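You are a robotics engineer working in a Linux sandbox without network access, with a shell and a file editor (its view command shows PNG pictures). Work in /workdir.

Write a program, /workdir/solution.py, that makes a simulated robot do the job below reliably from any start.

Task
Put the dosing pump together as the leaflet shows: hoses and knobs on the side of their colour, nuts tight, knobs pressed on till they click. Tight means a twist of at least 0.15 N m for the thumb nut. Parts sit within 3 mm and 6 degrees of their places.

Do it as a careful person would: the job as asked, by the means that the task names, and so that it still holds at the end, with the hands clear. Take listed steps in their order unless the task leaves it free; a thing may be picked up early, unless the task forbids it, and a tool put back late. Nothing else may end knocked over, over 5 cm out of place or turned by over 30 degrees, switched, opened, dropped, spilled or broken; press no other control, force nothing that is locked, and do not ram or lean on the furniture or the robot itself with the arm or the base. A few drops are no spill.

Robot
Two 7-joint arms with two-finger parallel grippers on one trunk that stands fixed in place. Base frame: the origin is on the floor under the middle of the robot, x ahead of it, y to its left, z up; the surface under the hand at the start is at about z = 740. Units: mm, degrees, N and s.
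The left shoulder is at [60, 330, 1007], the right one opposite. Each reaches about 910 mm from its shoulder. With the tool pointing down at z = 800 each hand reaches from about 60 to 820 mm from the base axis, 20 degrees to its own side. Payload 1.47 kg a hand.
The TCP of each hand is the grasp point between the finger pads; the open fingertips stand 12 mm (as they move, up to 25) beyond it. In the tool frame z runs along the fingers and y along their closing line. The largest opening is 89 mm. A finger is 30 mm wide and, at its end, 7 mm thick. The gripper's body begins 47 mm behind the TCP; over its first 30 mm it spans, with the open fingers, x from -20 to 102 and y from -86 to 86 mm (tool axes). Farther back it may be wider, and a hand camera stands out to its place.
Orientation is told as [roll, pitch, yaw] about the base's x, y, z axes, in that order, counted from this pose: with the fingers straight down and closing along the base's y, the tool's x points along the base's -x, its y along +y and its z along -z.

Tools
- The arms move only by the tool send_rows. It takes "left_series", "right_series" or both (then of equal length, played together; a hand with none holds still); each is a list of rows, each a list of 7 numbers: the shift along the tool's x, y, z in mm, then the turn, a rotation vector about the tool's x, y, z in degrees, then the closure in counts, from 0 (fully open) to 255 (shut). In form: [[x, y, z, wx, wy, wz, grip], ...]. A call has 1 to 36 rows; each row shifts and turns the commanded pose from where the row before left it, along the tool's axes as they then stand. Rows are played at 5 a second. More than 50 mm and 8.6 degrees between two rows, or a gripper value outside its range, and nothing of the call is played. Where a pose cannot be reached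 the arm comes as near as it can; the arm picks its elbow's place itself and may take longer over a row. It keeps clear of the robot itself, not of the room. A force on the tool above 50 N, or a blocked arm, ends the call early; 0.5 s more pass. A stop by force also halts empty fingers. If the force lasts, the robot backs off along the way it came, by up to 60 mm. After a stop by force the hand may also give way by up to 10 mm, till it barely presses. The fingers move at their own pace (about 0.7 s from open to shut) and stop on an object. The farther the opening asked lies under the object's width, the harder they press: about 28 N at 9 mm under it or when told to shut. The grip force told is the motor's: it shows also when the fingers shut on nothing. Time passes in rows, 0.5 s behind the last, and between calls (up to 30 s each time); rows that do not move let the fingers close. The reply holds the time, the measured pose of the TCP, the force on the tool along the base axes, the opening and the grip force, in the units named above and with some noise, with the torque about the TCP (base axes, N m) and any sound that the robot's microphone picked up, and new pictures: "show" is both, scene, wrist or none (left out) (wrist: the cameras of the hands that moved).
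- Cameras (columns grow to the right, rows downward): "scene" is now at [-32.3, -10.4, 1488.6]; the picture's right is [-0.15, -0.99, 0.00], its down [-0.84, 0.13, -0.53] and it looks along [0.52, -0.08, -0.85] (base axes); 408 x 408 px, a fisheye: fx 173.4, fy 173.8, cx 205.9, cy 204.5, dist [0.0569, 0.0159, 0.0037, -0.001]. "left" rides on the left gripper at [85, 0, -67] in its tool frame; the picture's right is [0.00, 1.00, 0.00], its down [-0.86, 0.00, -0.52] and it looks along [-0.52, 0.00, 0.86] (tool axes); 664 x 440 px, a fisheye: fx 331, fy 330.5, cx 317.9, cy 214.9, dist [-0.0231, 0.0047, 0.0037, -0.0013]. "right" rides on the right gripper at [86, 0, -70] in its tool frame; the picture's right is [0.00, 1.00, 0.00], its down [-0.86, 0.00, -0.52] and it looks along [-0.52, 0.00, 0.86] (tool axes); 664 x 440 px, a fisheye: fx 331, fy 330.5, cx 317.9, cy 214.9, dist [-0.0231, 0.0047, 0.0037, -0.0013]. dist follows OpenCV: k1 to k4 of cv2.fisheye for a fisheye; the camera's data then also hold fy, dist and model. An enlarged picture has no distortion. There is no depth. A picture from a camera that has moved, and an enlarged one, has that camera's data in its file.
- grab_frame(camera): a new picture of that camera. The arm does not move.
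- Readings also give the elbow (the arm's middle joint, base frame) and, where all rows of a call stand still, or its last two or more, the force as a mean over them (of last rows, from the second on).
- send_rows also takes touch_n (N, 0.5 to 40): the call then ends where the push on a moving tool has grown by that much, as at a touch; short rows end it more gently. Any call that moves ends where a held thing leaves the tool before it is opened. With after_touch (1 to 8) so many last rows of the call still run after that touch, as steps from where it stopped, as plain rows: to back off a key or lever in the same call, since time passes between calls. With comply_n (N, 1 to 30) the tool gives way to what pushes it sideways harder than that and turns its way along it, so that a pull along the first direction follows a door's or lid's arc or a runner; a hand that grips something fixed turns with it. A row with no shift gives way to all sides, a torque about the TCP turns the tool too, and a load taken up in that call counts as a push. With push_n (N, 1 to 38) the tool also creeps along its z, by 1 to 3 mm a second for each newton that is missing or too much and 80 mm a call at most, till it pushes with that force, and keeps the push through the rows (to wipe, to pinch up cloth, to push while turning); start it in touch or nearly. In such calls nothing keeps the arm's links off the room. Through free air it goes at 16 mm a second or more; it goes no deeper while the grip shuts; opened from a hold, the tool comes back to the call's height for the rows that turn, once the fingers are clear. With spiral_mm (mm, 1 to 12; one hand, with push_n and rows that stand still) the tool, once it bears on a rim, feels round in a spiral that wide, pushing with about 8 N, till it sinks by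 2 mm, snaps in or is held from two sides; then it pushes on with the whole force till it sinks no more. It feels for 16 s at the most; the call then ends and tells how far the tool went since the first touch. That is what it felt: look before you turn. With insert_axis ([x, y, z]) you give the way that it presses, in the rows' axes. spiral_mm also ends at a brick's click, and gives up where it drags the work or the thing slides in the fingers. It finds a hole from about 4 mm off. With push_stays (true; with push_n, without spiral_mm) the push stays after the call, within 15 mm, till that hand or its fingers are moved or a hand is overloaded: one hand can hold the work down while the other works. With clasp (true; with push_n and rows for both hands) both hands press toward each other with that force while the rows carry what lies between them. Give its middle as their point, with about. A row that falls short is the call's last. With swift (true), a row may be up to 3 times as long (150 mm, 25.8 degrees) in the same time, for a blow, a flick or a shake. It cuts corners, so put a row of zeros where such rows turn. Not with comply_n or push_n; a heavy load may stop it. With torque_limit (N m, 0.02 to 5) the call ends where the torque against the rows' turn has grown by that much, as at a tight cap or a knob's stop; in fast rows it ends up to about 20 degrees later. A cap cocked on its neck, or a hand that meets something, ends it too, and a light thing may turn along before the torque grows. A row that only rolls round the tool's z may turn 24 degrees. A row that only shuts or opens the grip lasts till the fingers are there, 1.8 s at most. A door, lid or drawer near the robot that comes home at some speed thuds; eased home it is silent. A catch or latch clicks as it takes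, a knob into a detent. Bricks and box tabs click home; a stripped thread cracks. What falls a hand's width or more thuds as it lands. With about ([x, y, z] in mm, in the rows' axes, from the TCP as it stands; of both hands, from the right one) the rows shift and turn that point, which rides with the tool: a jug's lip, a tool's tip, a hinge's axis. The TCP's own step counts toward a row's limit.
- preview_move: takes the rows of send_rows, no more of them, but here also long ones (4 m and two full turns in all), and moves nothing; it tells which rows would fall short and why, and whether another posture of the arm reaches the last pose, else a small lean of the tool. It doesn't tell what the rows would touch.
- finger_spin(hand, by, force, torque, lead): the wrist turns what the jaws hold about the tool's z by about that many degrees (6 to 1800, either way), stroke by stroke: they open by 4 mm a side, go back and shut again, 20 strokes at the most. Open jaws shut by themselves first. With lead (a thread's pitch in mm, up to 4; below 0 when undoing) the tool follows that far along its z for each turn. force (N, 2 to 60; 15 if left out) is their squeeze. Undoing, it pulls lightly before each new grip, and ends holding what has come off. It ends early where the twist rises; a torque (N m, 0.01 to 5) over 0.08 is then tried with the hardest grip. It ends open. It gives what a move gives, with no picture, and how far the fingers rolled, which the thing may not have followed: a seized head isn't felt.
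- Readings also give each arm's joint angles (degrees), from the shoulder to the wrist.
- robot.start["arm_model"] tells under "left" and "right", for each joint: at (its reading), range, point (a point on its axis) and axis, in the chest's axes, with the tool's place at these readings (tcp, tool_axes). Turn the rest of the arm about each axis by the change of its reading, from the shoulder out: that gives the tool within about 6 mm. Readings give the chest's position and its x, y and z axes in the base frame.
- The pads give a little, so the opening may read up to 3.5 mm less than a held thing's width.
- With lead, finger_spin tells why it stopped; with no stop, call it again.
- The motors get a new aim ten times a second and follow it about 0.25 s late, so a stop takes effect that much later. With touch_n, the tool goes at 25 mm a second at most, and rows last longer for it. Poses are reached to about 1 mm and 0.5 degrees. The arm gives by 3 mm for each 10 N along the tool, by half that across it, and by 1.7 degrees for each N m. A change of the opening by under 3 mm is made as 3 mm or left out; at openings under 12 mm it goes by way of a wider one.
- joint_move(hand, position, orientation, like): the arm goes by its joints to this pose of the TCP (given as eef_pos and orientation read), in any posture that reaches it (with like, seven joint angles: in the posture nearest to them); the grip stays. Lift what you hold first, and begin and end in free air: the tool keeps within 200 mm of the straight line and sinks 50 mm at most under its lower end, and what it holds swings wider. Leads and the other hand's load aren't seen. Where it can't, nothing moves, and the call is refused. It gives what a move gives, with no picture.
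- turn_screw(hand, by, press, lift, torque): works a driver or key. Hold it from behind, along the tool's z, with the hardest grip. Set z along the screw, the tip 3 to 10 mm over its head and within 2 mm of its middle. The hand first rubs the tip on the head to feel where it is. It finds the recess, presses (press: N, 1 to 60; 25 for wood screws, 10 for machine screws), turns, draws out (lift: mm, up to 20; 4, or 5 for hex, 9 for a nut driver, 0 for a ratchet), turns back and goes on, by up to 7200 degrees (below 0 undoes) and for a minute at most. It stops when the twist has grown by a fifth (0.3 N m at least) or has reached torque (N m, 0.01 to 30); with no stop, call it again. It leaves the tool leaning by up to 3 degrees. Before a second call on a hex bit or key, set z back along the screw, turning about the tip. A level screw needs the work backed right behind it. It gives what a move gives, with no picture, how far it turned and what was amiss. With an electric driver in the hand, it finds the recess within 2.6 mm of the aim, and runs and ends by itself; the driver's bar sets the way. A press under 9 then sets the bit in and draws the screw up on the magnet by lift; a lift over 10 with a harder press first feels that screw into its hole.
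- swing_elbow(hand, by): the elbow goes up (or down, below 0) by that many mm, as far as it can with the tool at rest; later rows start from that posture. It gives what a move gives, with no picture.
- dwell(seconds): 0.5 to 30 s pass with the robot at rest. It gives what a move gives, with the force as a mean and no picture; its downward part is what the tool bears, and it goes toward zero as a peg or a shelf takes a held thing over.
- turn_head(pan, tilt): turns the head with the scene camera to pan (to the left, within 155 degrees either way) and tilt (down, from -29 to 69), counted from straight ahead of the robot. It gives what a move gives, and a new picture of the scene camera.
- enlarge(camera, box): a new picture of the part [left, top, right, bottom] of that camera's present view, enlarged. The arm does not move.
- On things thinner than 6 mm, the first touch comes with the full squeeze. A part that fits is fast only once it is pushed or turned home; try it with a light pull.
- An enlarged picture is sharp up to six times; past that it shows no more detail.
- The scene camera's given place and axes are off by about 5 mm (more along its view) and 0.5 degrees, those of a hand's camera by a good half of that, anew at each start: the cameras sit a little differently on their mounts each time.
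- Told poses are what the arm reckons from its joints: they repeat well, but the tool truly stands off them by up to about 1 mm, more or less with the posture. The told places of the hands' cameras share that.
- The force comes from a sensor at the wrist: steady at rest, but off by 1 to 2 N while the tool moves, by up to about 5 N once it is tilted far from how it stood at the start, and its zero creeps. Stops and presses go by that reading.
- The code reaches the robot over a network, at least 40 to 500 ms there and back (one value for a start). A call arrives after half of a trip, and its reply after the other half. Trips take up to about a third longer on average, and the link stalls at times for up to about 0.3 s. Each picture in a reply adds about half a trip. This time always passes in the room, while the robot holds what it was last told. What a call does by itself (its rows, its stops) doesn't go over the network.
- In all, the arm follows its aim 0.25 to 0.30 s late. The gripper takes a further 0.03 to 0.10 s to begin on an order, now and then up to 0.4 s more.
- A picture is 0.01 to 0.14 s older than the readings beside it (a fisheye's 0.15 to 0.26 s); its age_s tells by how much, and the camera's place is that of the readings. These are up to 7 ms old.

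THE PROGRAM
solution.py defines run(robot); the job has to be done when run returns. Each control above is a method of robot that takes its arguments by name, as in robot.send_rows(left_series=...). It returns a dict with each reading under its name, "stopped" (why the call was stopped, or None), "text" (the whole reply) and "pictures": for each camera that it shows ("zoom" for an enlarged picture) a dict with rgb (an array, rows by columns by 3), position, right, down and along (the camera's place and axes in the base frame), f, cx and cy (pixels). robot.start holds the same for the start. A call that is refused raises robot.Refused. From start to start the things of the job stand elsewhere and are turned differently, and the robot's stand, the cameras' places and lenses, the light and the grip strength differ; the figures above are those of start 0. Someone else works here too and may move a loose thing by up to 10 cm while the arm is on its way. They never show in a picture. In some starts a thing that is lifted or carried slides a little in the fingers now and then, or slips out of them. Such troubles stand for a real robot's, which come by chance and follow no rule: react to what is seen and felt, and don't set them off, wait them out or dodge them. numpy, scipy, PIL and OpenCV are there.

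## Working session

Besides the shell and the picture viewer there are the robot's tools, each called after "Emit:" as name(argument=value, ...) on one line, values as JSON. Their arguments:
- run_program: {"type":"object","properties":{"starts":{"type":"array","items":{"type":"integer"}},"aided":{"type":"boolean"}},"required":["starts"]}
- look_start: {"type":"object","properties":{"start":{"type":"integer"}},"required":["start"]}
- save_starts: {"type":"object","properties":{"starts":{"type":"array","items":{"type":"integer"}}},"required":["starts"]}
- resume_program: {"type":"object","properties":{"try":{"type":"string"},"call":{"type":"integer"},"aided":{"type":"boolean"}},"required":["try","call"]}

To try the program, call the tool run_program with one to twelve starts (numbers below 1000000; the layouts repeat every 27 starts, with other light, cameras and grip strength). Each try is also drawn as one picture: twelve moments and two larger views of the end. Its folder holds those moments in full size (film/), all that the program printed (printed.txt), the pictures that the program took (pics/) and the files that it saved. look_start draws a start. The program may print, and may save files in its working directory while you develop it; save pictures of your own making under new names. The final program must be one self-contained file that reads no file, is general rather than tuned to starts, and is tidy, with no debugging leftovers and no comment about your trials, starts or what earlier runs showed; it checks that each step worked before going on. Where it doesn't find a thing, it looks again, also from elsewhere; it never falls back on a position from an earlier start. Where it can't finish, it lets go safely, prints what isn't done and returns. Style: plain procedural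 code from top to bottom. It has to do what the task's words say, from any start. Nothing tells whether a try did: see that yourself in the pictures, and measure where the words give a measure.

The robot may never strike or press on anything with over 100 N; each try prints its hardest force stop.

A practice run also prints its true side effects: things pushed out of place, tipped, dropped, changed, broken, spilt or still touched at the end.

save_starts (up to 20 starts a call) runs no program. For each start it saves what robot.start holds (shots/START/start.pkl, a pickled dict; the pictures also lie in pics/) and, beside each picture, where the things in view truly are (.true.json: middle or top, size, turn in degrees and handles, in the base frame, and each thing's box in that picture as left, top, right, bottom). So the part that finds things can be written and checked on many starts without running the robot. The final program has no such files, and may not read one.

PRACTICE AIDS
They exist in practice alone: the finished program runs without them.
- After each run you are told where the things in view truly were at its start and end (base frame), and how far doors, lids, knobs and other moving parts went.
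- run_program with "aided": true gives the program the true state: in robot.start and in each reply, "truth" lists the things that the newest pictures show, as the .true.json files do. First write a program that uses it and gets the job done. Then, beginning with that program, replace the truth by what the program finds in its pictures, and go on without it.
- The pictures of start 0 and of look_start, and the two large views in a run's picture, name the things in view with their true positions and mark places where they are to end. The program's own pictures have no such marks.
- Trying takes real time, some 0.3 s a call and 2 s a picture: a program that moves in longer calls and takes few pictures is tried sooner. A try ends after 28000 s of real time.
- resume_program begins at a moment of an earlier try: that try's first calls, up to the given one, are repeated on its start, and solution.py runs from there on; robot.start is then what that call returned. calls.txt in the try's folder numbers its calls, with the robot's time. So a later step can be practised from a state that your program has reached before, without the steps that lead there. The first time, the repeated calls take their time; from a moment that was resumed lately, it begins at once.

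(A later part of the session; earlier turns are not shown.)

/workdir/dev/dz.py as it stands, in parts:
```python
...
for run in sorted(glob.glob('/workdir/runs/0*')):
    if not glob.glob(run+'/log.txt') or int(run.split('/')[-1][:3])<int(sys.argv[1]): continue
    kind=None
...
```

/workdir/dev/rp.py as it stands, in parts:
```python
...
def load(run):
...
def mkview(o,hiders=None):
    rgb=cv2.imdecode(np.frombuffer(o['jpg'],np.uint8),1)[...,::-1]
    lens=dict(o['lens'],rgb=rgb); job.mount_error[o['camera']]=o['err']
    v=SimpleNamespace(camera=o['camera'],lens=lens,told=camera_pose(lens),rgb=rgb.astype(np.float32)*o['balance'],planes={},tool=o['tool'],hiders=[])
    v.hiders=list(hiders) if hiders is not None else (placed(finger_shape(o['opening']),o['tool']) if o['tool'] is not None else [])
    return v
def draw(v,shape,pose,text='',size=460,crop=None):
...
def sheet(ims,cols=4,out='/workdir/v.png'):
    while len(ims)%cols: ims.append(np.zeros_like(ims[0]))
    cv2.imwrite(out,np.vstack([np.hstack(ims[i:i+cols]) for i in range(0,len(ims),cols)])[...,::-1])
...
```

```bash
cd /workdir; cat dev/mkres.py; echo ------; cat dev/drops.py; echo -----; cat dev/lie.py; echo ----; cat dev/res.py; ls -d runs/*127*; cat runs/018_start127/printed.txt | tail
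```

```text
"""usage: mkres.py RUN VIEWID KIND -> dev/res.py, a hook that restores the job as it was at that view"""
exec(open('/workdir/dev/rp.py').read())
import re,base64
run='/workdir/runs/'+sys.argv[1]; vid=int(sys.argv[2]); kind=sys.argv[3]
V,F=load(run); o=V[vid]
st=pickle.load(open('/workdir/shots/%s/start.pkl'%run.split('start')[-1],'rb'))
err={c:[V[i] for i in V if V[i]['camera']==c and i<=vid][-1]['err'] for c in HANDS}
bal={c:[V[i] for i in V if V[i]['camera']==c][0]['balance'] for c in HANDS}
trays=[]
first=min(i for i in V if V[i].get('loose'))
for cam in HANDS:
    w=[V[i] for i in V if V[i]['camera']==cam and i<first][-1]; v=mkview(w); v.rgb*=white_balance(v.rgb)
    trays.append(spot(v,'tray',None,shift(w['pump'][0,3]+25,w['pump'][1,3]+(290 if cam=='left' else -290),TRAY),170)[0][1])
pics={c:dict({k:x for k,x in p.items() if k!='rgb'},shape=p['rgb'].shape) for c,p in st['pictures'].items()}
start={k:x for k,x in st.items() if k not in('pictures','truth')}
S=dict(start=start,pics=pics,err=err,bal=bal,trays=trays,pump=o['pump'],loose=o['loose'],fitted=o['fitted'],kind=kind,near=o['tool']@shift(z=0),cam=o['camera'],vid=vid)
open('/workdir/dev/res.py','w').write('''
import base64
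_S=pickle.loads(base64.b64decode(%r))
def run(robot):
    now=robot.start; start=dict(_S['start'],pictures={c:dict(p,rgb=np.zeros(p['shape'],np.uint8)) for c,p in _S['pics'].items()})
    begin(SimpleNamespace(start=start)); job.robot=robot
    call('dwell',seconds=0.5); job.aim={h:tool_pose(h) for h in HANDS}
    job.mount_error.update(_S['err']); job.balance.update(_S['bal']); job.trays=_S['trays']; job.pump=_S['pump']
    def mk(k,c,pose,seat):
        shape=part_shape(k,c); return SimpleNamespace(kind=k,colour=c,shape=shape,tops=tops(shape),pose=pose,home=pose,seat=seat)
    job.loose=[mk(k,c,p,None) for k,c,p in _S['loose']]; job.fitted=[mk(k,c,job.pump@s,s) for k,c,s in _S['fitted']]
    for p in job.loose:
        if p.pose is None: p.home=shift(400,0,TABLE)
    try:
        search(shift(*_S['near'][:2,3],935))
        install_all(_S['kind'])
    except Trouble as t: note('FAILED',t); print('FAILED',t)
    for hand in HANDS: park(hand)
'''%base64.b64encode(pickle.dumps(S)).decode())
print([(k,c,None if p is None else p[:3,3].round()) for k,c,p in o['loose'] if k==kind],[(k,c) for k,c,_ in o['fitted']],[t[:3,3].round() for t in trays])
------

_st={'done':[]}
_carry=carry
def carry(goal,height):
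    part=job.held.part; hand=job.held.hand
    if sys._getframe(1).f_code.co_name!='insert' or any(p is part for p in _st['done']): return _carry(goal,height)
    _st['done'].append(part); rng=_st['rng']
    tool=raised(goal,height)@inverse(job.held.pose)
    f=rng.uniform(-0.45,1.0)
    if f<0: a,b,f,step=job.aim[hand],within_reach(hand,at_height(job.aim[hand],TRAVEL_Z)),-f/0.45,30
    else:
        rise(hand); a=job.aim[hand]; b=within_reach(hand,shift(*(tool-a)[:2,3])@a); step=35
    way=(inverse(a)@b)[:3,3]; n=int(np.ceil(np.linalg.norm(way)/step)); k=min(int(f*n),n-1)
    op=int((88.8-job.held.width-7)/0.3484)
    rows=[[*map(float,way/n),0.,0.,0.,op if i>=k else 255] for i in range(n)]
    r=call('send_rows',**{f'{hand}_series':rows}); job.aim[hand]=tool_pose(hand)
    set_fingers(hand,0); call('dwell',seconds=1.0)
    note('FORCED DROP',part.kind,k,n,(a[:3,3]+(b-a)[:3,3]*k/n).round())
    check_hold()
_search=search
def search(near=None):
    if near is not None:
        part=[p for p in job.loose if p.pose is None][0]
        v=overview(nearer_hand(near),near); tr=[t for t in _last['truth'] or [] if part.kind in t['name']]
        others=[p.pose for p in job.loose if p.pose is not None and p.kind==part.kind]+[job.pump@p.seat for p in job.fitted if p.kind==part.kind]
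        tr=[t for t in tr if all(np.linalg.norm(o[:2,3]-t['centre'][:2])>25 for o in others)]
        note('TRUTH',part.kind,v.id,[(t['centre'],t['yaw'],t['tilt']) for t in tr])
    _search(near)
def run(robot):
    begin(robot); survey()
    _st['rng']=np.random.default_rng(int(job.pump[0,3]*1000))
    for _ in range(3):
        draw=best_draw()
        if draw[:3,3].any(): draw_pump(draw)
    for kind in ('rotor','hose','cover'):
        for _ in range(2):
            try: install_all(kind)
            except Trouble as t:
                note('FAILED',kind,t); print('FAILED',kind,t)
                if job.held: put_down(job.held.part.home)
                bad=[p for p in job.loose if p.kind==kind and any(p is d for d in _st['done'])]
                job.loose=[p for p in job.loose if p.pose is not None and not any(p is b for b in bad)]
                if not any(p.kind==kind for p in job.loose): break
                _st['left']=1
                try:
                    mv=min(moves(kind,job.pump),key=lambda m:m.cost)
                    for _ in range(4):
                        try:
                            install(mv); break
                        except Lost as lost:
                            search(lost.args[0]); mv=min(moves(kind,job.pump),key=lambda m:m.cost)
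                except Exception as t: note('FAILED2',kind,t); print('FAILED2',kind,t)
                job.loose=[p for p in job.loose if p.pose is not None and p.kind!=kind]
                break
    for hand in HANDS: park(hand)
-----
exec(open('/workdir/dev/rp.py').read())
def bulk(part):
    shape=[s for s in part.shape if s[1] not in ('dark','steel',None)]
    if part.kind=='cover': shape=shape+wall(36.5,38.9,29,0,29,'clear')
    return shape
def attitudes():
    for tilt in range(0,181,20):
        sides=np.linspace(0,360,int(18*np.sin(np.radians(tilt))+1.01),endpoint=False)
        for side,yaw in product(sides,range(0,360,20)):
            yield turn(z=yaw)@turn(x=tilt)@turn(z=side)
def guess_lies(view,shape,place):
    cell,z=2.0,place[2,3]+15
    axis=np.arange(-100,101,cell)
    maps=colour_maps(view,place[:2,3],axis,z)
    blob=(2*np.max([maps[c] for _,c,_ in shape],axis=0)-1).astype(np.float32)
    corners=np.vstack([s[0] for s in shape]); middle=(corners.min(0)+corners.max(0))/2
    ends=np.cumsum([len(s[0]) for s in shape])[:-1]
    camera=eye(view)[:3,3]; found=[]
    for att in attitudes():
        pose=att@shift(*-middle); pose=shift(*place[:2,3],place[2,3]-apply(pose,corners)[:,2].min())@pose
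        rays=apply(pose,corners)-camera
        cells=((camera+rays*(z-camera[2])/rays[:,2:])[:,:2]-place[:2,3])/cell+30
        kernel=np.zeros((61,61),np.float32)
        for solid in np.split(np.round(cells[:,::-1]*16).astype(np.int32),ends): cv2.fillConvexPoly(kernel,cv2.convexHull(solid),1,shift=4)
        sc=cv2.matchTemplate(blob,kernel,cv2.TM_CCORR); i,j=np.unravel_index(sc.argmax(),sc.shape)
        found.append((sc[i,j],shift(axis[i+30],axis[j+30])@pose))
    found.sort(key=lambda e:-e[0])
    return found,blob,shift(*middle)
ims=[]
for run in sorted(glob.glob('/workdir/runs/028*')):
    V,F=load(run); seen=set(); cnt={}
    for f in F:
        if f['by'] not in ('sight_loose','best_of','fit_loose') or f['id'] in seen or f['kind'] in ROUND: continue
        seen.add(f['id']); o=f['v']
        mid=apply(f['guess'],corners_of(f['shape'],np.eye(4)).mean(0))
        tr=[t for t in o['truth'] if f['kind'] in t['name'] and np.linalg.norm(np.array(t['centre'][:2])-mid[:2])<45]
        if not tr or tr[0]['tilt']<5 or f['reach']<5: continue
        t=tr[0]; key=(f['kind'],tuple(t['centre'])); cnt[key]=cnt.get(key,0)+1
        if cnt[key]>1: continue
        part=SimpleNamespace(kind=f['kind'],shape=f['shape']); shape=bulk(part); view=mkview(o,f['hiders'])
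        t0=time.time(); found,blob,middle=guess_lies(view,shape,shift(*mid[:2],f['guess'][2,3])); t1=time.time()
        fits=[fit(view,shape,g,[4,4,4,8,8,8],5,middle) for _,g in found[:24]]
        k=int(np.argmax([x[1] for x in fits])); pose,share=fits[k]
        tilt=lambda p:np.degrees(np.arccos(p[2,2]))
        other=max([s for p,s in fits if np.degrees(np.arccos(np.clip(p[:3,2]@pose[:3,2],-1,1)))>25],default=0)
        print(run[-3:],f['id'],f['kind'],f'rank {k} share {share:.2f} (other {other:.2f}) tilt {tilt(pose):.0f} true',t['tilt'],(pose@middle)[:3,3].round(),t['centre'],f'{t1-t0:.1f}s {time.time()-t1:.1f}s',flush=True)
        im=draw(view,shape,pose,f"{run[-2:]} #{f['id']} {share:.2f} {tilt(pose):.0f}/{t['tilt']}",380); im[:101,:101]=(blob[...,None]*127+127).astype(np.uint8); ims.append(im)
sheet(ims,5)
----

import base64
_S=pickle.loads(base64.b64decode('gASV3h8AAAAAAAB9lCiMBXN0YXJ0lH2UKIwHc3RvcHBlZJROjAR0ZXh0lFjVAgAAY2xvY2s6IDAuMApsZWZ0X2VlZl9wb3M6IFs0MjYuNiwgMTc5LjcsIDEwMTAuNF0KbGVmdF9vcmllbnRhdGlvbjogWzAuMCwgMC4wLCAwLjFdCmxlZnRfd3Jpc3RfZm9yY2U6IFswLjAsIDAuMCwgMC4wXQpsZWZ0X3dyaXN0X3RvcnF1ZTogWzAuMCwgMC4wLCAwLjBdCmxlZnRfb3BlbmluZzogODguOApsZWZ0X2dyaXBwZXJfZm9yY2U6IDAuMQpsZWZ0X2pvaW50IGFuZ2xlczogWzM4LjgsIC0xNi4xLCAtMTQuNywgMTI1LjcsIC00LjMsIDY5LjksIC0xNTMuOV0KbGVmdF9lbGJvdzogWzQyLjksIDM2MC45LCAxMzAzLjBdCnJpZ2h0X2VlZl9wb3M6IFs1MjAuMCwgLTMyMi4zLCAxMDI5LjBdCnJpZ2h0X29yaWVudGF0aW9uOiBbMC4wLCAwLjEsIDAuMF0KcmlnaHRfd3Jpc3RfZm9yY2U6IFswLjAsIDAuMCwgMC4wXQpyaWdodF93cmlzdF90b3JxdWU6IFswLjAsIDAuMCwgMC4wXQpyaWdodF9vcGVuaW5nOiA4OC44CnJpZ2h0X2dyaXBwZXJfZm9yY2U6IDAuMApyaWdodF9qb2ludCBhbmdsZXM6IFstODIuNiwgMzkuMywgMTA1LjQsIDEwOC4yLCAtMzcuNywgODUuNCwgLTE0OS40XQpyaWdodF9lbGJvdzogWzEzMy4yLCAtNDk3LjAsIDEyNDMuMF0KY2hlc3QgcG9zaXRpb246IFswLjEsIC0wLjEsIDEwMDYuOV0KY2hlc3QgYXhlczogW1sxLjAsIDAuMDAwNCwgMC4wXSwgWy0wLjAwMDQsIDEuMCwgMC4wXSwgWzAuMCwgMC4wLCAxLjBdXQpoZWFkIHBhbiwgdGlsdDogWzQuMCwgNjEuM12UjAVjbG9ja5RHAAAAAAAAAACMDGxlZnRfZWVmX3Bvc5RdlChHQHqpmZmZmZpHQGZ2ZmZmZmZHQI+TMzMzMzNljBBsZWZ0X29yaWVudGF0aW9ulF2UKEcAAAAAAAAAAEcAAAAAAAAAAEc/uZmZmZmZmmWMEGxlZnRfd3Jpc3RfZm9yY2WUXZQoRwAAAAAAAAAARwAAAAAAAAAARwAAAAAAAAAAZYwRbGVmdF93cmlzdF90b3JxdWWUXZQoRwAAAAAAAAAARwAAAAAAAAAARwAAAAAAAAAAZYwMbGVmdF9vcGVuaW5nlEdAVjMzMzMzM4wSbGVmdF9ncmlwcGVyX2ZvcmNllEc/uZmZmZmZmowRbGVmdF9qb2ludCBhbmdsZXOUXZQoR0BDZmZmZmZmR8AwGZmZmZmaR8AtZmZmZmZmR0BfbMzMzMzNR8ARMzMzMzMzR0BReZmZmZmaR8BjPMzMzMzNZYwKbGVmdF9lbG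Jvd5RdlChHQEVzMzMzMzNHQHaOZmZmZmZHQJRcAAAAAABljA1yaWdodF9lZWZfcG9zlF2UKEdAgEAAAAAAAEfAdCTMzMzMzUdAkBQAAAAAAGWMEXJpZ2h0X29yaWVudGF0aW9ulF2UKEcAAAAAAAAAAEc/uZmZmZmZmkcAAAAAAAAAAGWMEXJpZ2h0X3dyaXN0X2ZvcmNllF2UKEcAAAAAAAAAAEcAAAAAAAAAAEcAAAAAAAAAAGWMEnJpZ2h0X3dyaXN0X3RvcnF1ZZRdlChHAAAAAAAAAABHAAAAAAAAAABHAAAAAAAAAABljA1yaWdodF9vcGVuaW5nlEdAVjMzMzMzM4wTcmlnaHRfZ3JpcHBlcl9mb3JjZZRHAAAAAAAAAACMEnJpZ2h0X2pvaW50IGFuZ2xlc5RdlChHwFSmZmZmZmZHQEOmZmZmZmZHQFpZmZmZmZpHQFsMzMzMzM1HwELZmZmZmZpHQFVZmZmZmZpHwGKszMzMzM1ljAtyaWdodF9lbGJvd5RdlChHQGCmZmZmZmZHwH8QAAAAAABHQJNsAAAAAABljA5jaGVzdCBwb3NpdGlvbpRdlChHP7mZmZmZmZpHv7mZmZmZmZpHQI93MzMzMzNljApjaGVzdCBheGVzlF2UKF2UKEc/8AAAAAAAAEc/Ojbi6xxDLUcAAAAAAAAAAGVdlChHvzo24uscQy1HP/AAAAAAAABHAAAAAAAAAABlXZQoRwAAAAAAAAAARwAAAAAAAAAARz/wAAAAAAAAZWWMDmhlYWQgcGFuLCB0aWx0lF2UKEdAEAAAAAAAAEdATqZmZmZmZmWMCWFybV9tb2RlbJR9lCiMBGxlZnSUfZQojAJhdJRdlChHQENmZmZmZmZHwDAMzMzMzM1HwC164UeuFHtHQF9wAAAAAABHwBEzMzMzMzNHQFF3rhR64UhHwGM7hR64UexljAVyYW5nZZRdlChdlChHwGXgAAAAAABHQGXgAAAAAABlXZQoR8BdAAAAAAAAR0BdgAAAAAAAZV2UKEfAZeAAAAAAAEdAZeAAAAAAAGVdlChHwAgAAAAAAABHQGagAAAAAABlXZQoR8Bl4AAAAAAAR0Bl4AAAAAAAZV2UKEfAV8AAAAAAAEdAZkAAAAAAAGVdlChHwGXgAAAAAABHQGXgAAAAAABlZYwFcG9pbnSUXZQoXZQoR0BOAAAAAAAAR0B0oAAAAAAARwAAAAAAAAAAZV2UKEdATgAAAAAAAEdAdKAAAAAAAEcAAAAAAAAAAGVdlChHwAjMzMzMzM1HQHfMzMzMzM1HQHGZmZmZmZplXZQoR0BFpmZmZmZmR0B2iZmZmZmaR0ByeZmZmZmaZV2UKEdAdmgAAAAAAEdAapZmZmZmZkdAb0ZmZmZmZmVdlChHQHZoAAAAAABHQGqWZmZmZmZHQG9GZmZmZmZlXZQoR0B6qzMzMzMzR0BmaZmZmZmaR0BjJmZmZmZmZWWMBGF4aXOUXZQoXZQoRwAAAAAAAAAARwAAAAAAAAAAR7/wAAAAAAAAZV2UKEc/5A0bcXWOIkc/6PAGjbi6x0cAAAAAAAAAAGVdlChHP8uVgQYk3S9Hv8YuscQyylhHv+7AgxJul41lXZQoRz/alenhsImgRz/tBVMmF8G+R7+yBbwBo24vZV2UKEe/6vqs2eg+Qkc/2mz0HyEtd0c/1gqmTC+De2VdlChHP9wlruYx+KFHP+y9PDYRNAVHAAAAAAAAAABlXZQoRz8zqSowVTJhR78aNuLrHEMtRz/wAAAAAAAAZWWMBnNsaWRlc5RdlCiJiYmJiYmJZYwDdGNwlF2UKEdAeqszMzMzM0dAZmmZmZmZmkdACzMzMzMzM2WMCXRvb2xfYXhlc5RdlChdlChHv/AAAAAAAABHv0o24uscQy1HPzOpKjBVMmFlXZQoR79KNuLrHEMtRz/wAAAAAAAARz8aNuLrHEMtZV2UKEe/M6kqMFUyYUc/Gjbi6xxDLUe/8AAAAAAAAGVldYwFcmlnaHSUfZQoaDBdlChHwFSpmZmZmZpHQEOhR64UeuFHQFpczMzMzM1HQFsK4UeuFHtHwELZmZmZmZpHQFVa4UeuFHtHwGKtcKPXCj1laDJdlChdlChHwGXgAAAAAABHQGXgAAAAAABlXZQoR8BdAAAAAAAAR0BdgAAAAAAAZV2UKEfAZeAAAAAAAEdAZeAAAAAAAGVdlChHwAgAAAAAAABHQGagAAAAAABlXZQoR8Bl4AAAAAAAR0Bl4AAAAAAAZV2UKEfAV8AAAAAAAEdAZkAAAAAAAGVdlChHwGXgAAAAAABHQGXgAAAAAABlZWg7XZQoXZQoR0BOAAAAAAAAR8B0oAAAAAAARwAAAAAAAAAAZV2UKEdATgAAAAAAAEfAdK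AAAAAAAEcAAAAAAAAAAGVdlChHQFTszMzMzM1HwIAPMzMzMzNHQGxczMzMzM1lXZQoR0BgkAAAAAAAR8B/CzMzMzMzR0BtdmZmZmZmZV2UKEdAfGzMzMzMzUfAdpTMzMzMzUdAcNAAAAAAAGVdlChHQHxszMzMzM1HwHaUzMzMzM1HQHDQAAAAAABlXZQoR0CAQMzMzMzNR8B0KZmZmZmaR0BlfMzMzMzNZWVoRF2UKF2UKEcAAAAAAAAAAEcAAAAAAAAAAEc/8AAAAAAAAGVdlChHP++801qFh5RHP8BiTdLxqfxHAAAAAAAAAABlXZQoRz+0vGp++dsjR7/kFh5Pdl/ZRz/oxxDLKV6eZV2UKEe/1wVTJhfBvkc/5phfBvaURkc/44UeuFHrhWVdlChHP+tz6rNnoPlHP+A7zTWoWHlHv7TQE6kqMFVlXZQoR7/gSOinHeabRz/ri6xxDLKWRz9DqSowVTJhZV2UKEe/WJN0vGp++ke/Kjbi6xxDLUe/8AAAAAAAAGVlaE1dlCiJiYmJiYmJZWhPXZQoR0CAPmZmZmZmR8B0KZmZmZmaR0A2GZmZmZmaZWhRXZQoXZQoR7/wAAAAAAAAR78qNuLrHEMtRz9Yk3S8an76ZV2UKEe/Kjbi6xxDLUc/8AAAAAAAAEe/Kjbi6xxDLWVdlChHv1iTdLxqfvpHvyo24uscQy1Hv/AAAAAAAABlZXV1dYwEcGljc5R9lCiMBXNjZW5llH2UKIwIcG9zaXRpb26UjBZudW1weS5fY29yZS5tdWx0aWFycmF5lIwMX3JlY29uc3RydWN0lJOUjAVudW1weZSMB25kYXJyYXmUk5RLAIWUQwFilIeUUpQoSwFLA4WUaH+MBWR0eXBllJOUjAJmOJSJiIeUUpQoSwOMATyUTk5OSv////9K/////0sAdJRiiUMYZmZmZmamQcBmZmZmZmYSQAAAAAAANJdAlHSUYowFcmlnaHSUaH5ogUsAhZRog4eUUpQoSwFLA4WUaIuJQxiHp1fKMsSxP86qz9VW7O+/AAAAAAAAAACUdJRijARkb3dulGh+aIFLAIWUaIOHlFKUKEsBSwOFlGiLiUMYAAAAAAAA7L/nHafoSC6vvwU0ETY8vd6/lHSUYowFYWxvbmeUaH5ogUsAhZRog4eUUpQoSwFLA4WUaIuJQxiXkA96NqveP9JvXwfOGaE/jErqBDQR7L+UdJRijAFmlEdAZazMzMzMzYwCY3iUR0BpvMzMzMzNjAJjeZRHQGmQAAAAAACMAmZ5lEdAZbmZmZmZmowEZGlzdJRofmiBSwCFlGiDh5RSlChLAUsEhZRoi4lDIKfoSC7/Ia0/uY0G8BZIkD+srdhfdk9uP/yp8dJNYlC/lHSUYowFbW9kZWyUjAdmaXNoZXlllIwFYWdlX3OURz/HCj1wo9cKjAVzaGFwZZRNmAFNmAFLA4eUdWhWfZQojAhwb3NpdGlvbpRofmiBSwCFlGiDh5RSlChLAUsDhZRoi4lDGJqZmZmZIXtAZmZmZmYudMBmZmZmZjCRQJR0lGKMBXJpZ2h0lGh+aIFLAIWUaIOHlFKUKEsBSwOFlGiLiUMYx7q4jQbwVr8AAAAAAADwP2EyVTAqqTM/lHSUYowEZG93bpRofmiBSwCFlGiDh5RSlChLAUsDhZRoi4lDGKmkTkATYes//Knx0k1iUD9UdCSX/5DgP5R0lGKMBWFsb25nlGh+aIFLAIWUaIOHlFKUKEsBSwOFlGiLiUMYVHQkl/+Q4D8vbqMBvAVSP6mkTkATYeu/lHSUYmilR0B0sAAAAAAAjAJjeJRHQHPeZmZmZmaMAmN5lEdAatzMzMzMzYwCZnmUR0B0qAAAAAAAjARkaXN0lGh+aIFLAIWUaIOHlFKUKEsBSwSFlGiLiUMgnYAmwoanl79VwaikTkBzP6yt2F92T24/lPYGX5hMVb+UdJRijAVtb2RlbJSMB2Zpc2hleWWUjAVhZ2Vfc5RHP8XjU/fO2Rdos024AU2YAksDh5R1aC59lCiMCHBvc2l0aW9ulGh+aIFLAIWUaIOHlFKUKEsBSwOFlGiLiUMYZmZmZmY2dUCamZmZmXlmQGZmZmZm3pBAlHSUYowFcmlnaHSUaH5ogUsAhZRog4eUUpQoSwFLA4WUaIuJQxjFjzF3LSFfvwAAAAAAAPA/YTJVMCqpQz+UdJRijARkb3dulGh+aIFLAIWUaIOHlFKUKEsBSwOFlGiLiUMYPujZrPpc6z9hMlUwKqlTP2Q730+Nl+A/lHSUYowFYWxvbmeUaH5ogUsAhZRog4eUUpQoSwFLA4WUaIuJQxhkO99PjZfgP/p+arx0k1g/PujZrPpc67+UdJRiaKVHQHSwAAAAAACMAmN4lEdAc95mZm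ZmZowCY3mUR0Bq3MzMzMzNjAJmeZRHQHSoAAAAAACMBGRpc3SUaH5ogUsAhZRog4eUUpQoSwFLBIWUaIuJQyCdgCbChqeXv1XBqKROQHM/rK3YX3ZPbj+U9gZfmExVv5R0lGKMBW1vZGVslIwHZmlzaGV5ZZSMBWFnZV9zlEc/zKwIMSbpeWizTbgBTZgCSwOHlHV1jANlcnKUfZQojARsZWZ0lGh+aIFLAIWUaIOHlFKUKEsBSwRLBIaUaIiMAmY4lImIh5RSlChLA2iMTk5OSv////9K/////0sAdJRiiUOA3eP1Lfn/7z/6XKJUkE82v91SCWmxtGS/EbBqgOzxAkCSwZIDw3g3PyqddVHM/+8/wSdNIem3fD+AzAEmcYnWv2cEKYKOr2Q/pDeGAta4fL9ADezAxf/vP4B2XyfKMOk/AAAAAAAAAAAAAAAAAAAAAAAAAAAAAAAAAAAAAAAA8D+UdJRijAVyaWdodJRofmiBSwCFlGiDh5RSlChLAUsESwSGlGiIjAJmOJSJiIeUUpQoSwNojE5OTkr/////Sv////9LAHSUYolDgEQFhJzh/+8/Crns/U4mXT85Tnu1rc90PzILopSqBPe/42WkpYRnXb9A9rvS8v/vP1c05CoMC2k/ANUyKy2Xyz+Psi4k8cl0v6iW1eoTHmm/PG2NIdv/7z8AbsDllq7CPwAAAAAAAAAAAAAAAAAAAAAAAAAAAAAAAAAAAAAAAPA/lHSUYnWMA2JhbJR9lChqDQEAAGh+aIFLAIWUaIOHlFKUKEsBSwOFlGiIjAJmNJSJiIeUUpQoSwNojE5OTkr/////Sv////9LAHSUYolDDJBGcj8AAIA/EJKHP5R0lGJqGAEAAGh+aIFLAIWUaIOHlFKUKEsBSwOFlGiIjAJmNJSJiIeUUpQoSwNojE5OTkr/////Sv////9LAHSUYolDDJZ4ZT8AAIA/8AmPP5R0lGJ1jAV0cmF5c5RdlChofmiBSwCFlGiDh5RSlChLAUsESwSGlGiIjAJmOJSJiIeUUpQoSwNojE5OTkr/////Sv////9LAHSUYolDgAdcFDMmppE8AAAAAAAA8L8AAAAAAAAAAFRBpablMYVAAAAAAAAA8D8HXBQzJqaRPAAAAAAAAAAAUNi+hPuFaEAAAAAAAAAAAAAAAAAAAAAAAAAAAAAA8D8AAAAAAECHQAAAAAAAAAAAAAAAAAAAAAAAAAAAAAAAAAAAAAAAAPA/lHSUYmh+aIFLAIWUaIOHlFKUKEsBSwRLBIaUakEBAACJQ4AHXBQzJqaRPAAAAAAAAPC/AAAAAAAAAAANknKlOTiFQAAAAAAAAPA/B1wUMyamkTwAAAAAAAAAAMJiqbVzTHfAAAAAAAAAAAAAAAAAAAAAAAAAAAAAAPA/AAAAAABAh0AAAAAAAAAAAAAAAAAAAAAAAAAAAAAAAAAAAAAAAADwP5R0lGJljARwdW1wlGh+aIFLAIWUaIOHlFKUKEsBSwRLBIaUah8BAACJQ4ADU33GNFLoP5jRyc3Vy+Q/AAAAAAAAAAB2s77kRBqDQJjRyc3Vy+S/A1N9xjRS6D8AAAAAAAAAAP5+cmPeuVbAAAAAAAAAAAAAAAAAAAAAAAAAAAAAAPA/ugqz2v++iEAAAAAAAAAAAAAAAAAAAAAAAAAAAAAAAAAAAAAAAADwP5R0lGKMBWxvb3NllF2UKIwFY292ZXKUTk6HlIwEa25vYpSMBnllbGxvd5RofmiBSwCFlGiDh5RSlChLAUsESwSGlGofAQAAiUOAAAAAAAAA8D8AAAAAAAAAAAAAAAAAAAAAVEGlpuW9g0AAAAAAAAAAAAAAAAAAAPA/AAAAAAAAAAAobF/C/cpxQAAAAAAAAAAAAAAAAAAAAAAAAAAAAADwPwAAAAAAQIdAAAAAAAAAAAAAAAAAAAAAAAAAAAAAAAAAAAAAAAAA8D+UdJRih5RqVgEAAIwEYmx1ZZRofmiBSwCFlGiDh5RSlChLAUsESwSGlGofAQAAiUOAAAAAAAAA8D8AAAAAAAAAAAAAAAAAAAAADZJypTnEg0AAAAAAAAAAAAAAAAAAAPA/AAAAAAAAAADCYqm1cwR9wAAAAAAAAAAAAAAAAAAAAAAAAAAAAADwPwAAAAAAQIdAAAAAAAAAAAAAAAAAAAAAAAAAAAAAAAAAAAAAAAAA8D+UdJRih5SMA251dJROaH5ogUsAhZRog4eUUpQoSwFLBEsEhpRqHwEAAIlDgAAAAAAAAPA/AAAAAAAAAAAAAAAAAAAAAFRBpabltYJAAAAAAAAAAAAAAAAAAADwPwAAAAAAAAAAUNi+hPuVbUAAAAAAAAAAAAAAAAAAAAAAAAAAAAAA8D8AAAAAAECHQAAAAAAAAAAAAAAAAA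AAAAAAAAAAAAAAAAAAAAAAAPA/lHSUYoeUamcBAABOaH5ogUsAhZRog4eUUpQoSwFLBEsEhpRqHwEAAIlDgAAAAAAAAPA/AAAAAAAAAAAAAAAAAAAAAA2ScqU5yIJAAAAAAAAAAAAAAAAAAADwPwAAAAAAAAAAwmKptXPUecAAAAAAAAAAAAAAAAAAAAAAAAAAAAAA8D8AAAAAAECHQAAAAAAAAAAAAAAAAAAAAAAAAAAAAAAAAAAAAAAAAPA/lHSUYoeUjAZyb2xsZXKUTmh+aIFLAIWUaIOHlFKUKEsBSwRLBIaUah8BAACJQ4AAAAAAAADwPwAAAAAAAAAAAAAAAAAAAABUQaWm5YWCQAAAAAAAAAAAAAAAAAAA8D8AAAAAAAAAAFDYvoT7NWdAAAAAAAAAAAAAAAAAAAAAAAAAAAAAAPA/AAAAAABAh0AAAAAAAAAAAAAAAAAAAAAAAAAAAAAAAAAAAAAAAADwP5R0lGKHlGp2AQAATmh+aIFLAIWUaIOHlFKUKEsBSwRLBIaUah8BAACJQ4AAAAAAAADwPwAAAAAAAAAAAAAAAAAAAABUQaWm5RGEQAAAAAAAAAAAAAAAAAAA8D8AAAAAAAAAAFDYvoT7NWdAAAAAAAAAAAAAAAAAAAAAAAAAAAAAAPA/AAAAAABAh0AAAAAAAAAAAAAAAAAAAAAAAAAAAAAAAAAAAAAAAADwP5R0lGKHlGp2AQAATmh+aIFLAIWUaIOHlFKUKEsBSwRLBIaUah8BAACJQ4AAAAAAAADwPwAAAAAAAAAAAAAAAAAAAAANknKlOZiCQAAAAAAAAAAAAAAAAAAA8D8AAAAAAAAAAMJiqbVz1HbAAAAAAAAAAAAAAAAAAAAAAAAAAAAAAPA/AAAAAABAh0AAAAAAAAAAAAAAAAAAAAAAAAAAAAAAAAAAAAAAAADwP5R0lGKHlGp2AQAATmh+aIFLAIWUaIOHlFKUKEsBSwRLBIaUah8BAACJQ4AAAAAAAADwPwAAAAAAAAAAAAAAAAAAAAANknKlOSSEQAAAAAAAAAAAAAAAAAAA8D8AAAAAAAAAAMJiqbVz1HbAAAAAAAAAAAAAAAAAAAAAAAAAAAAAAPA/AAAAAABAh0AAAAAAAAAAAAAAAAAAAAAAAAAAAAAAAAAAAAAAAADwP5R0lGKHlGWMBmZpdHRlZJRdlCiMBXJvdG9ylE5ofmiBSwCFlGiDh5RSlChLAUsESwSGlGofAQAAiUOAAAAAAAAA8D8AAAAAAAAAAAAAAAAAAAAAAAAAAAAATsAAAAAAAAAAAAAAAAAAAPA/AAAAAAAAAAAAAAAAAAA+QAAAAAAAAAAAAAAAAAAAAAAAAAAAAADwPwAAAAAAAAAAAAAAAAAAAAAAAAAAAAAAAAAAAAAAAAAAAAAAAAAA8D+UdJRih5SMBGhvc2WUal8BAABofmiBSwCFlGiDh5RSlChLAUsESwSGlGofAQAAiUOAAAAAAAAA8D8AAAAAAAAAAAAAAAAAAAAAAAAAAAAATkAAAAAAAAAAAAAAAAAAAPA/AAAAAAAAAAAAAAAAAAAkwAAAAAAAAAAAAAAAAAAAAAAAAAAAAADwPwAAAAAAAAAAAAAAAAAAAAAAAAAAAAAAAAAAAAAAAAAAAAAAAAAA8D+UdJRih5RqVAEAAE5ofmiBSwCFlGiDh5RSlChLAUsESwSGlGofAQAAiUOAAAAAAAAA8D8AAAAAAAAAAAAAAAAAAAAAAAAAAAAATsAAAAAAAAAAAAAAAAAAAPA/AAAAAAAAAAAAAAAAAAA+QAAAAAAAAAAAAAAAAAAAAAAAAAAAAADwPwAAAAAAAAAAAAAAAAAAAAAAAAAAAAAAAAAAAAAAAAAAAAAAAAAA8D+UdJRih5RljARraW5klIwFY292ZXKUjARuZWFylGh+aIFLAIWUaIOHlFKUKEsBSwRLBIaUah8BAACJQ4DSM/7sFg7sP8ObmaVM1NU/Jsepz6601T+aZUj7yYKDQOUVIPuVWNQ/5QH9XcAU7r816b0RL6O/PyBJzBVgvF/Ab/QixBYa1z+YfmckwVdBv+ma+XWu1+2/DdZ8/dnzj0AAAAAAAAAAAAAAAAAAAAAAAAAAAAAAAAAAAAAAAADwP5R0lGKMA2NhbZSMBXJpZ2h0lIwDdmlklE3QAnUu'))
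def run(robot):
    now=robot.start; start=dict(_S['start'],pictures={c:dict(p,rgb=np.zeros(p['shape'],np.uint8)) for c,p in _S['pics'].items()})
    begin(SimpleNamespace(start=start)); job.robot=robot
    call('dwell',seconds=0.5); job.aim={h:tool_pose(h) for h in HANDS}
    job.mount_error.update(_S['err']); job.balance.update(_S['bal']); job.trays=_S['trays']; job.pump=_S['pump']
    def mk(k,c,pose,seat):
        shape=part_shape(k,c); return SimpleNamespace(kind=k,colour=c,shape=shape,tops=tops(shape),pose=pose,home=pose,seat=seat)
    job.loose=[mk(k,c,p,None) for k,c,p in _S['loose']]; job.fitted=[mk(k,c,job.pump@s,s) for k,c,s in _S['fitted']]
    for p in job.loose:
        if p.pose is None: p.home=shift(400,0,TABLE)
    try:
        search(shift(*_S['near'][:2,3],935))
        install_all(_S['kind'])
    except Trouble as t: note('FAILED',t); print('FAILED',t)
    for hand in HANDS: park(hand)
runs/018_start127
runs/019_start127
runs/020_start127
runs/021_start127
runs/022_start127
runs/023_start127
runs/024_start127
Stopped: not found: cover. Not fitted: cover, nut, nut, knob, knob
```

```bash
cd /workdir; grep -H "TRUTH\|FAILED" runs/028*/log.txt | sed 's/runs\/028_//; s/\/log.txt//' | grep -v "\[\]$" | cut -c1-150; cat dev/rp.py
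```

```text
start0:[112|61] TRUTH rotor 61 [([522.0, -121.0, 756.0], -95.0, 0)]
start0:[188|107] TRUTH rotor 107 [([541.0, 33.0, 812.0], -84.0, 22)]
start0:[208|118] TRUTH rotor 118 [([541.0, 33.0, 812.0], -84.0, 22)]
start0:[258|150] TRUTH rotor 150 [([541.0, 33.0, 812.0], -84.0, 22)]
start0:[346|207] TRUTH rotor 207 [([541.0, 33.0, 812.0], -84.0, 22)]
start0:[454|276] FAILED rotor not found: rotor
start0:[485|293] TRUTH hose 293 [([663.0, 119.0, 807.0], -76.0, 7)]
start0:[566|341] TRUTH hose 341 [([654.0, 61.0, 803.0], -157.0, 0), ([634.0, -60.0, 762.0], 43.0, 137)]
start0:[613|369] FAILED hose no hand can bring a hose to its seat
start0:[644|386] TRUTH cover 386 [([587.0, 377.0, 778.0], -160.0, 90)]
start0:[778|458] TRUTH cover 458 [([587.0, 377.0, 778.0], -160.0, 90), ([567.0, -239.0, 765.0], -71.0, 0)]
start0:[851|503] TRUTH cover 503 [([587.0, 377.0, 778.0], -160.0, 90)]
start0:[980|566] TRUTH cover 566 [([587.0, 377.0, 778.0], -160.0, 90)]
start0:[1093|623] FAILED cover no hand can bring a cover to its seat
start10:[100|59] TRUTH rotor 59 [([564.0, -299.0, 756.0], -90.0, 0)]
start10:[166|105] TRUTH rotor 105 [([569.0, 121.0, 756.0], -91.0, 0)]
start10:[238|152] TRUTH hose 152 [([632.0, 57.0, 750.0], -9.0, 162), ([682.0, -315.0, 755.0], -90.0, 0)]
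start10:[266|172] TRUTH hose 172 [([615.0, -304.0, 755.0], 147.0, 0)]
start10:[346|228] TRUTH hose 228 [([632.0, 57.0, 750.0], -9.0, 162), ([511.0, -106.0, 803.0], -180.0, 0)]
start10:[401|262] TRUTH hose 262 [([632.0, 57.0, 750.0], -9.0, 162), ([511.0, -106.0, 803.0], -180.0, 0)]
start10:[452|296] TRUTH hose 296 [([632.0, 57.0, 750.0], -9.0, 162), ([511.0, -106.0, 803.0], -180.0, 0)]
start10:[552|356] TRUTH hose 356 [([632.0, 57.0, 750.0], -9.0, 162), ([511.0, -106.0, 803.0], -180.0, 0)]
start10:[657|415] TRUTH hose 415 [([632.0, 57.0, 750.0], -9.0, 162), ([511.0, -106.0, 803.0], -180.0, 0)]
start10:[754|474] TRUTH hose 474 [([632.0, 57.0, 750.0], -9.0, 162), ([511.0, -106.0, 803.0], -180.0, 0)]
start10:[880|542] TRUTH hose 542 [([632.0, 57.0, 750.0], -9.0, 162), ([511.0, -106.0, 803.0], -180.0, 0)]
start10:[1006|616] FAILED hose not found: hose
start10:[1031|632] TRUTH cover 632 [([671.0, -449.0, 765.0], -58.0, 0)]
start10:[1093|678] TRUTH cover 678 [([679.0, 252.0, 765.0], -103.0, 0)]
start2:[112|60] TRUTH rotor 60 [([651.0, -107.0, 807.0], 100.0, 117)]
start2:[206|119] TRUTH rotor 119 [([651.0, -107.0, 807.0], 100.0, 117)]
start2:[298|178] TRUTH rotor 178 [([651.0, -107.0, 807.0], 100.0, 117)]
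start2:[417|252] FAILED rotor not found: rotor
start2:[441|268] TRUTH rotor 268 [([578.0, 116.0, 756.0], -82.0, 0), ([651.0, -107.0, 807.0], 100.0, 117)]
start2:[515|315] TRUTH hose 315 [([637.0, 63.0, 749.0], 4.0, 163)]
start2:[560|343] TRUTH hose 343 [([637.0, 63.0, 749.0], 4.0, 163)]
start2:[572|352] TRUTH hose 352 [([637.0, 63.0, 749.0], 4.0, 163)]
start2:[631|386] TRUTH hose 386 [([637.0, 63.0, 749.0], 4.0, 163)]
start2:[744|445] TRUTH hose 445 [([637.0, 63.0, 749.0], 4.0, 163)]
start2:[885|522] TRUTH hose 522 [([637.0, 63.0, 749.0], 4.0, 163), ([702.0, -305.0, 755.0], -92.0, 0)]
start2:[1460|806] FAILED hose a hose would not go to its seat
start2:[1487|824] TRUTH cover 824 [([655.0, -248.0, 765.0], 148.0, 149)]
start2:[1540|858] TRUTH cover 858 [([655.0, -248.0, 765.0], 148.0, 149)]
start2:[1595|890] TRUTH cover 890 [([655.0, -248.0, 765.0], 148.0, 149)]
start2:[1689|945] TRUTH cover 945 [([655.0, -248.0, 765.0], 148.0, 149)]
start2:[1811|1017] TRUTH cover 1017 [([686.0, 257.0, 765.0], -81.0, 0), ([655.0, -248.0, 765.0], 148.0, 149)]
start2:[1851|1045] FAILED cover no hand can bring a cover to its seat
start3:[104|61] TRUTH rotor 61 [([574.0, 48.0, 810.0], 105.0, 108)]
start3:[176|111] TRUTH rotor 111 [([522.0, -173.0, 752.0], -113.0, 0)]
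start3:[218|143] TRUTH rotor 143 [([522.0, -173.0, 752.0], -113.0, 0)]
start3:[236|159] TRUTH rotor 159 [([574.0, 48.0, 810.0], 105.0, 108)]
start3:[294|198] TRUTH rotor 198 [([574.0, 48.0, 810.0], 105.0, 108)]
start3:[397|272] FAILED rotor not found: rotor
start3:[420|288] TRUTH hose 288 [([635.0, 193.0, 755.0], -88.0, 0), ([658.0, -264.0, 759.0], -92.0, 7)]
start3:[432|297] TRUTH hose 297 [([635.0, 193.0, 755.0], -88.0, 0), ([658.0, -264.0, 759.0], -92.0, 7)]
start3:[442|306] TRUTH hose 306 [([635.0, 193.0, 755.0], -88.0, 0), ([658.0, -264.0, 759.0], -92.0, 7)]
start3:[486|338] TRUTH hose 338 [([635.0, 193.0, 755.0], -88.0, 0), ([658.0, -264.0, 759.0], -92.0, 7)]
start3:[568|393] TRUTH hose 393 [([635.0, 193.0, 755.0], -88.0, 0), ([658.0, -264.0, 759.0], -92.0, 7)]
start3:[676|461] FAILED hose not found: hose
start3:[702|477] TRUTH hose 477 [([644.0, 196.0, 755.0], -93.0, 0), ([658.0, -264.0, 759.0], -92.0, 7)]
start3:[764|522] TRUTH cover 522 [([638.0, 312.0, 765.0], -90.0, 0)]
start3:[844|569] TRUTH cover 569 [([633.0, -380.0, 765.0], -86.0, 0)]
start3:[1764|1000] FAILED cover a cover would not go to its seat
start4:[101|60] TRUTH rotor 60 [([506.0, -35.0, 809.0], -90.0, 15)]
start4:[130|81] TRUTH rotor 81 [([541.0, -288.0, 756.0], 155.0, 0)]
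start4:[260|173] TRUTH hose 173 [([585.0, -45.0, 807.0], -92.0, 7), ([632.0, -265.0, 755.0], -90.0, 0)]
start4:[291|194] TRUTH hose 194 [([585.0, -45.0, 807.0], -92.0, 7), ([624.0, -167.0, 773.0], -94.0, 63)]
start4:[420|276] TRUTH hose 276 [([518.0, -91.0, 803.0], 86.0, 0), ([624.0, -167.0, 773.0], -94.0, 63)]
start4:[510|337] TRUTH hose 337 [([518.0, -91.0, 803.0], 86.0, 0), ([624.0, -167.0, 773.0], -94.0, 63)]
start4:[613|405] FAILED hose not found: hose
start4:[645|423] TRUTH cover 423 [([611.0, 221.0, 765.0], -95.0, 0)]
start4:[727|485] TRUTH cover 485 [([628.0, -371.0, 765.0], -97.0, 0)]
start5:[112|60] TRUTH rotor 60 [([473.0, -229.0, 757.0], -122.0, 148)]
start5:[197|113] TRUTH rotor 113 [([550.0, 118.0, 752.0], -83.0, 0)]
start5:[338|192] FAILED rotor no hand can bring a rotor to its seat
start5:[368|210] TRUTH hose 210 [([630.0, 241.0, 755.0], -92.0, 0), ([631.0, -69.0, 808.0], -99.0, 11)]
start5:[441|256] TRUTH hose 256 [([638.0, 248.0, 755.0], -99.0, 0), ([606.0, -26.0, 803.0], -6.0, 0)]
start5:[510|301] TRUTH cover 301 [([620.0, 359.0, 765.0], -91.0, 0)]
start5:[580|347] TRUTH cover 347 [([616.0, -320.0, 765.0], -100.0, 0)]
start6:[115|60] TRUTH rotor 60 [([520.0, 129.0, 756.0], -90.0, 0)]
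start6:[141|75] TRUTH rotor 75 [([535.0, 155.0, 756.0], -92.0, 0)]
start6:[241|123] TRUTH rotor 123 [([608.0, -231.0, 755.0], 96.0, 116)]
start6:[314|165] FAILED rotor no hand can bring a rotor to its seat
start6:[344|183] TRUTH hose 183 [([419.0, 95.0, 751.0], -121.0, 0)]
start6:[382|204] TRUTH hose 204 [([608.0, 58.0, 771.0], 2.0, 90), ([419.0, 95.0, 751.0], -121.0, 0)]
start6:[525|285] TRUTH hose 285 [([608.0, 58.0, 771.0], 2.0, 90), ([591.0, -145.0, 803.0], -88.0, 0)]
start6:[650|348] TRUTH hose 348 [([608.0, 58.0, 771.0], 2.0, 90), ([591.0, -145.0, 803.0], -88.0, 0)]
start6:[750|400] FAILED hose no hand can bring a hose to its seat
start6:[781|417] TRUTH cover 417 [([601.0, -296.0, 765.0], -76.0, 0)]
start6:[862|465] TRUTH cover 465 [([575.0, 220.0, 765.0], -84.0, 0)]
start9:[108|60] TRUTH rotor 60 [([599.0, -302.0, 758.0], -57.0, 121)]
start9:[171|100] TRUTH rotor 100 [([599.0, -302.0, 758.0], -57.0, 121)]
start9:[224|138] TRUTH rotor 138 [([599.0, -302.0, 758.0], -57.0, 121)]
start9:[313|199] TRUTH rotor 199 [([599.0, -302.0, 758.0], -57.0, 121)]
start9:[414|267] FAILED rotor not found: rotor
start9:[444|285] TRUTH rotor 285 [([638.0, 91.0, 756.0], 52.0, 0), ([599.0, -302.0, 758.0], -57.0, 121)]
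start9:[524|333] TRUTH hose 333 [([692.0, 66.0, 763.0], -25.0, 18)]
start9:[555|353] TRUTH hose 353 [([692.0, 66.0, 763.0], -25.0, 18), ([734.0, -307.0, 755.0], -93.0, 0)]
start9:[611|389] TRUTH hose 389 [([692.0, 66.0, 763.0], -25.0, 18), ([669.0, -117.0, 803.0], -41.0, 0)]
start9:[642|406] TRUTH hose 406 [([692.0, 66.0, 763.0], -25.0, 18), ([669.0, -117.0, 803.0], -41.0, 0)]
start9:[713|445] TRUTH hose 445 [([692.0, 66.0, 763.0], -25.0, 18), ([669.0, -117.0, 803.0], -41.0, 0)]
start9:[820|504] TRUTH hose 504 [([692.0, 66.0, 763.0], -25.0, 18), ([669.0, -117.0, 803.0], -41.0, 0)]
start9:[947|570] TRUTH hose 570 [([692.0, 66.0, 763.0], -25.0, 18), ([669.0, -117.0, 803.0], -41.0, 0)]
start9:[1082|644] FAILED hose not found: hose
start9:[1097|654] TRUTH cover 654 [([686.0, 270.0, 765.0], -88.0, 0)]
start9:[1123|673] TRUTH cover 673 [([674.0, 275.0, 765.0], -86.0, 0)]
start9:[1192|720] TRUTH cover 720 [([686.0, -256.0, 770.0], -105.0, 12)]
start9:[1204|729] TRUTH cover 729 [([686.0, -256.0, 770.0], -105.0, 12)]
start9:[1216|738] TRUTH cover 738 [([686.0, -256.0, 770.0], -105.0, 12)]
start9:[1230|747] TRUTH cover 747 [([686.0, -256.0, 770.0], -105.0, 12)]
start9:[1243|756] TRUTH cover 756 [([686.0, -256.0, 770.0], -105.0, 12)]
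start9:[1256|765] TRUTH cover 765 [([686.0, -256.0, 770.0], -105.0, 12)]
start9:[1311|797] TRUTH cover 797 [([686.0, -256.0, 770.0], -105.0, 12)]
start9:[1403|852] TRUTH cover 852 [([686.0, -256.0, 770.0], -105.0, 12)]
start9:[1494|907] FAILED cover no hand can bring a cover to its seat
import sys; sys.path.insert(0,'/workdir/dev')
import glob,pickle,time
for f in sorted(glob.glob('/workdir/src/[a-y]_*.py')): exec(compile(open(f).read(),f,'exec'))
np.set_printoptions(suppress=True,linewidth=200)
def note(*a): pass
job.mount_error={}
def load(run):
    V={};F=[]
    with open(run+'/views.pkl','rb') as f:
        while True:
            try: o=pickle.load(f)
            except EOFError: break
            o['run']=run
            if o['t']=='view': V[o['id']]=o
            else: o['v']=V[o['id']]; F.append(o)
    return V,F
def mkview(o,hiders=None):
    rgb=cv2.imdecode(np.frombuffer(o['jpg'],np.uint8),1)[...,::-1]
    lens=dict(o['lens'],rgb=rgb); job.mount_error[o['camera']]=o['err']
    v=SimpleNamespace(camera=o['camera'],lens=lens,told=camera_pose(lens),rgb=rgb.astype(np.float32)*o['balance'],planes={},tool=o['tool'],hiders=[])
    v.hiders=list(hiders) if hiders is not None else (placed(finger_shape(o['opening']),o['tool']) if o['tool'] is not None else [])
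    return v
def draw(v,shape,pose,text='',size=460,crop=None):
    im=np.clip(255*(v.rgb/np.percentile(v.rgb,98))**.7*.9,0,255).astype(np.uint8).copy()
    if shape is not None:
        for pts,n,c in outline(v,shape,pose):
            for p in project(v.lens,apply(inverse(eye(v))@pose,pts)): cv2.circle(im,tuple((p*16).astype(int)),14,(0,255,0),-1,cv2.LINE_AA,4)
    if crop: im=im[crop[1]:crop[3],crop[0]:crop[2]]
    im=cv2.resize(im,(size,size),interpolation=cv2.INTER_AREA)
    cv2.putText(im,text,(5,size-8),0,.5,(255,255,0),1,cv2.LINE_AA)
    return im
def sheet(ims,cols=4,out='/workdir/v.png'):
    while len(ims)%cols: ims.append(np.zeros_like(ims[0]))
    cv2.imwrite(out,np.vstack([np.hstack(ims[i:i+cols]) for i in range(0,len(ims),cols)])[...,::-1])
def six(T): return np.r_[T[:3,3],rotvec(T)].round(2)
def show(f,size=460): return draw(mkview(f['v'],f['hiders']),f['shape'],f['pose'],f"{f['run'][-7:]} #{f['id']} {f['by'][6:]} {f['share']:.2f}",size)
```

```bash
cd /workdir; cat > dev/ud1.py <<'E'
exec(open('/workdir/dev/rp.py').read())
ims=[]
for run in ['018_start127','019_start127','020_start127','021_start127','022_start127','023_start127','024_start127','028_start2','028_start0']:
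    try: V,F=load('/workdir/runs/'+run)
    except Exception as e: print(run,e); continue
    ids=sorted({f['id'] for f in F if f['kind']=='cover' and f['by'] in('sight_loose','fit_loose','best_of') and f['share']<0.5})
    print(run,len(V),ids)
    for i in ids[:4]:
        tr=[(t['centre'],t['yaw'],t['tilt']) for t in V[i].get('truth') or [] if 'cover' in t['name']]
        print('  ',i,tr); ims.append(draw(mkview(V[i]),None,None,f'{run} #{i}',380))
for k in (334,340):
    ims.append(cv2.resize(cv2.imread(f'/workdir/runs/037_start187/pics/{k}_zoom.png')[...,::-1],(380,380)))
sheet(ims,4)
E
python dev/ud1.py; grep -h "truly, at the end" -r runs/018_start127/ 2>/dev/null | head -2; ls runs/018_start127; ls runs/019_start127
```

```text
018_start127 93 []
019_start127 [Errno 2] No such file or directory: '/workdir/runs/019_start127/views.pkl'
020_start127 [Errno 2] No such file or directory: '/workdir/runs/020_start127/views.pkl'
021_start127 [Errno 2] No such file or directory: '/workdir/runs/021_start127/views.pkl'
022_start127 [Errno 2] No such file or directory: '/workdir/runs/022_start127/views.pkl'
023_start127 [Errno 2] No such file or directory: '/workdir/runs/023_start127/views.pkl'
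024_start127 [Errno 2] No such file or directory: '/workdir/runs/024_start127/views.pkl'
028_start2 276 [855, 887, 942]
   855 [([687.0, 255.0, 765.0], -85.0, 0), ([655.0, -248.0, 765.0], 148.0, 149)]
   887 [([687.0, 255.0, 765.0], -85.0, 0), ([655.0, -248.0, 765.0], 148.0, 149)]
   942 [([687.0, 255.0, 765.0], -85.0, 0), ([655.0, -248.0, 765.0], 148.0, 149)]
028_start0 172 [500, 563]
   500 [([587.0, 377.0, 778.0], -160.0, 90), ([660.0, 45.0, 813.0], -157.0, 0)]
   563 [([587.0, 377.0, 778.0], -160.0, 90), ([660.0, 45.0, 813.0], -157.0, 0)]
calls.txt
film
film.png
log.txt
pics
printed.txt
solution.py
views.pkl
calls.txt
film
film.png
pics
printed.txt
solution.py
```

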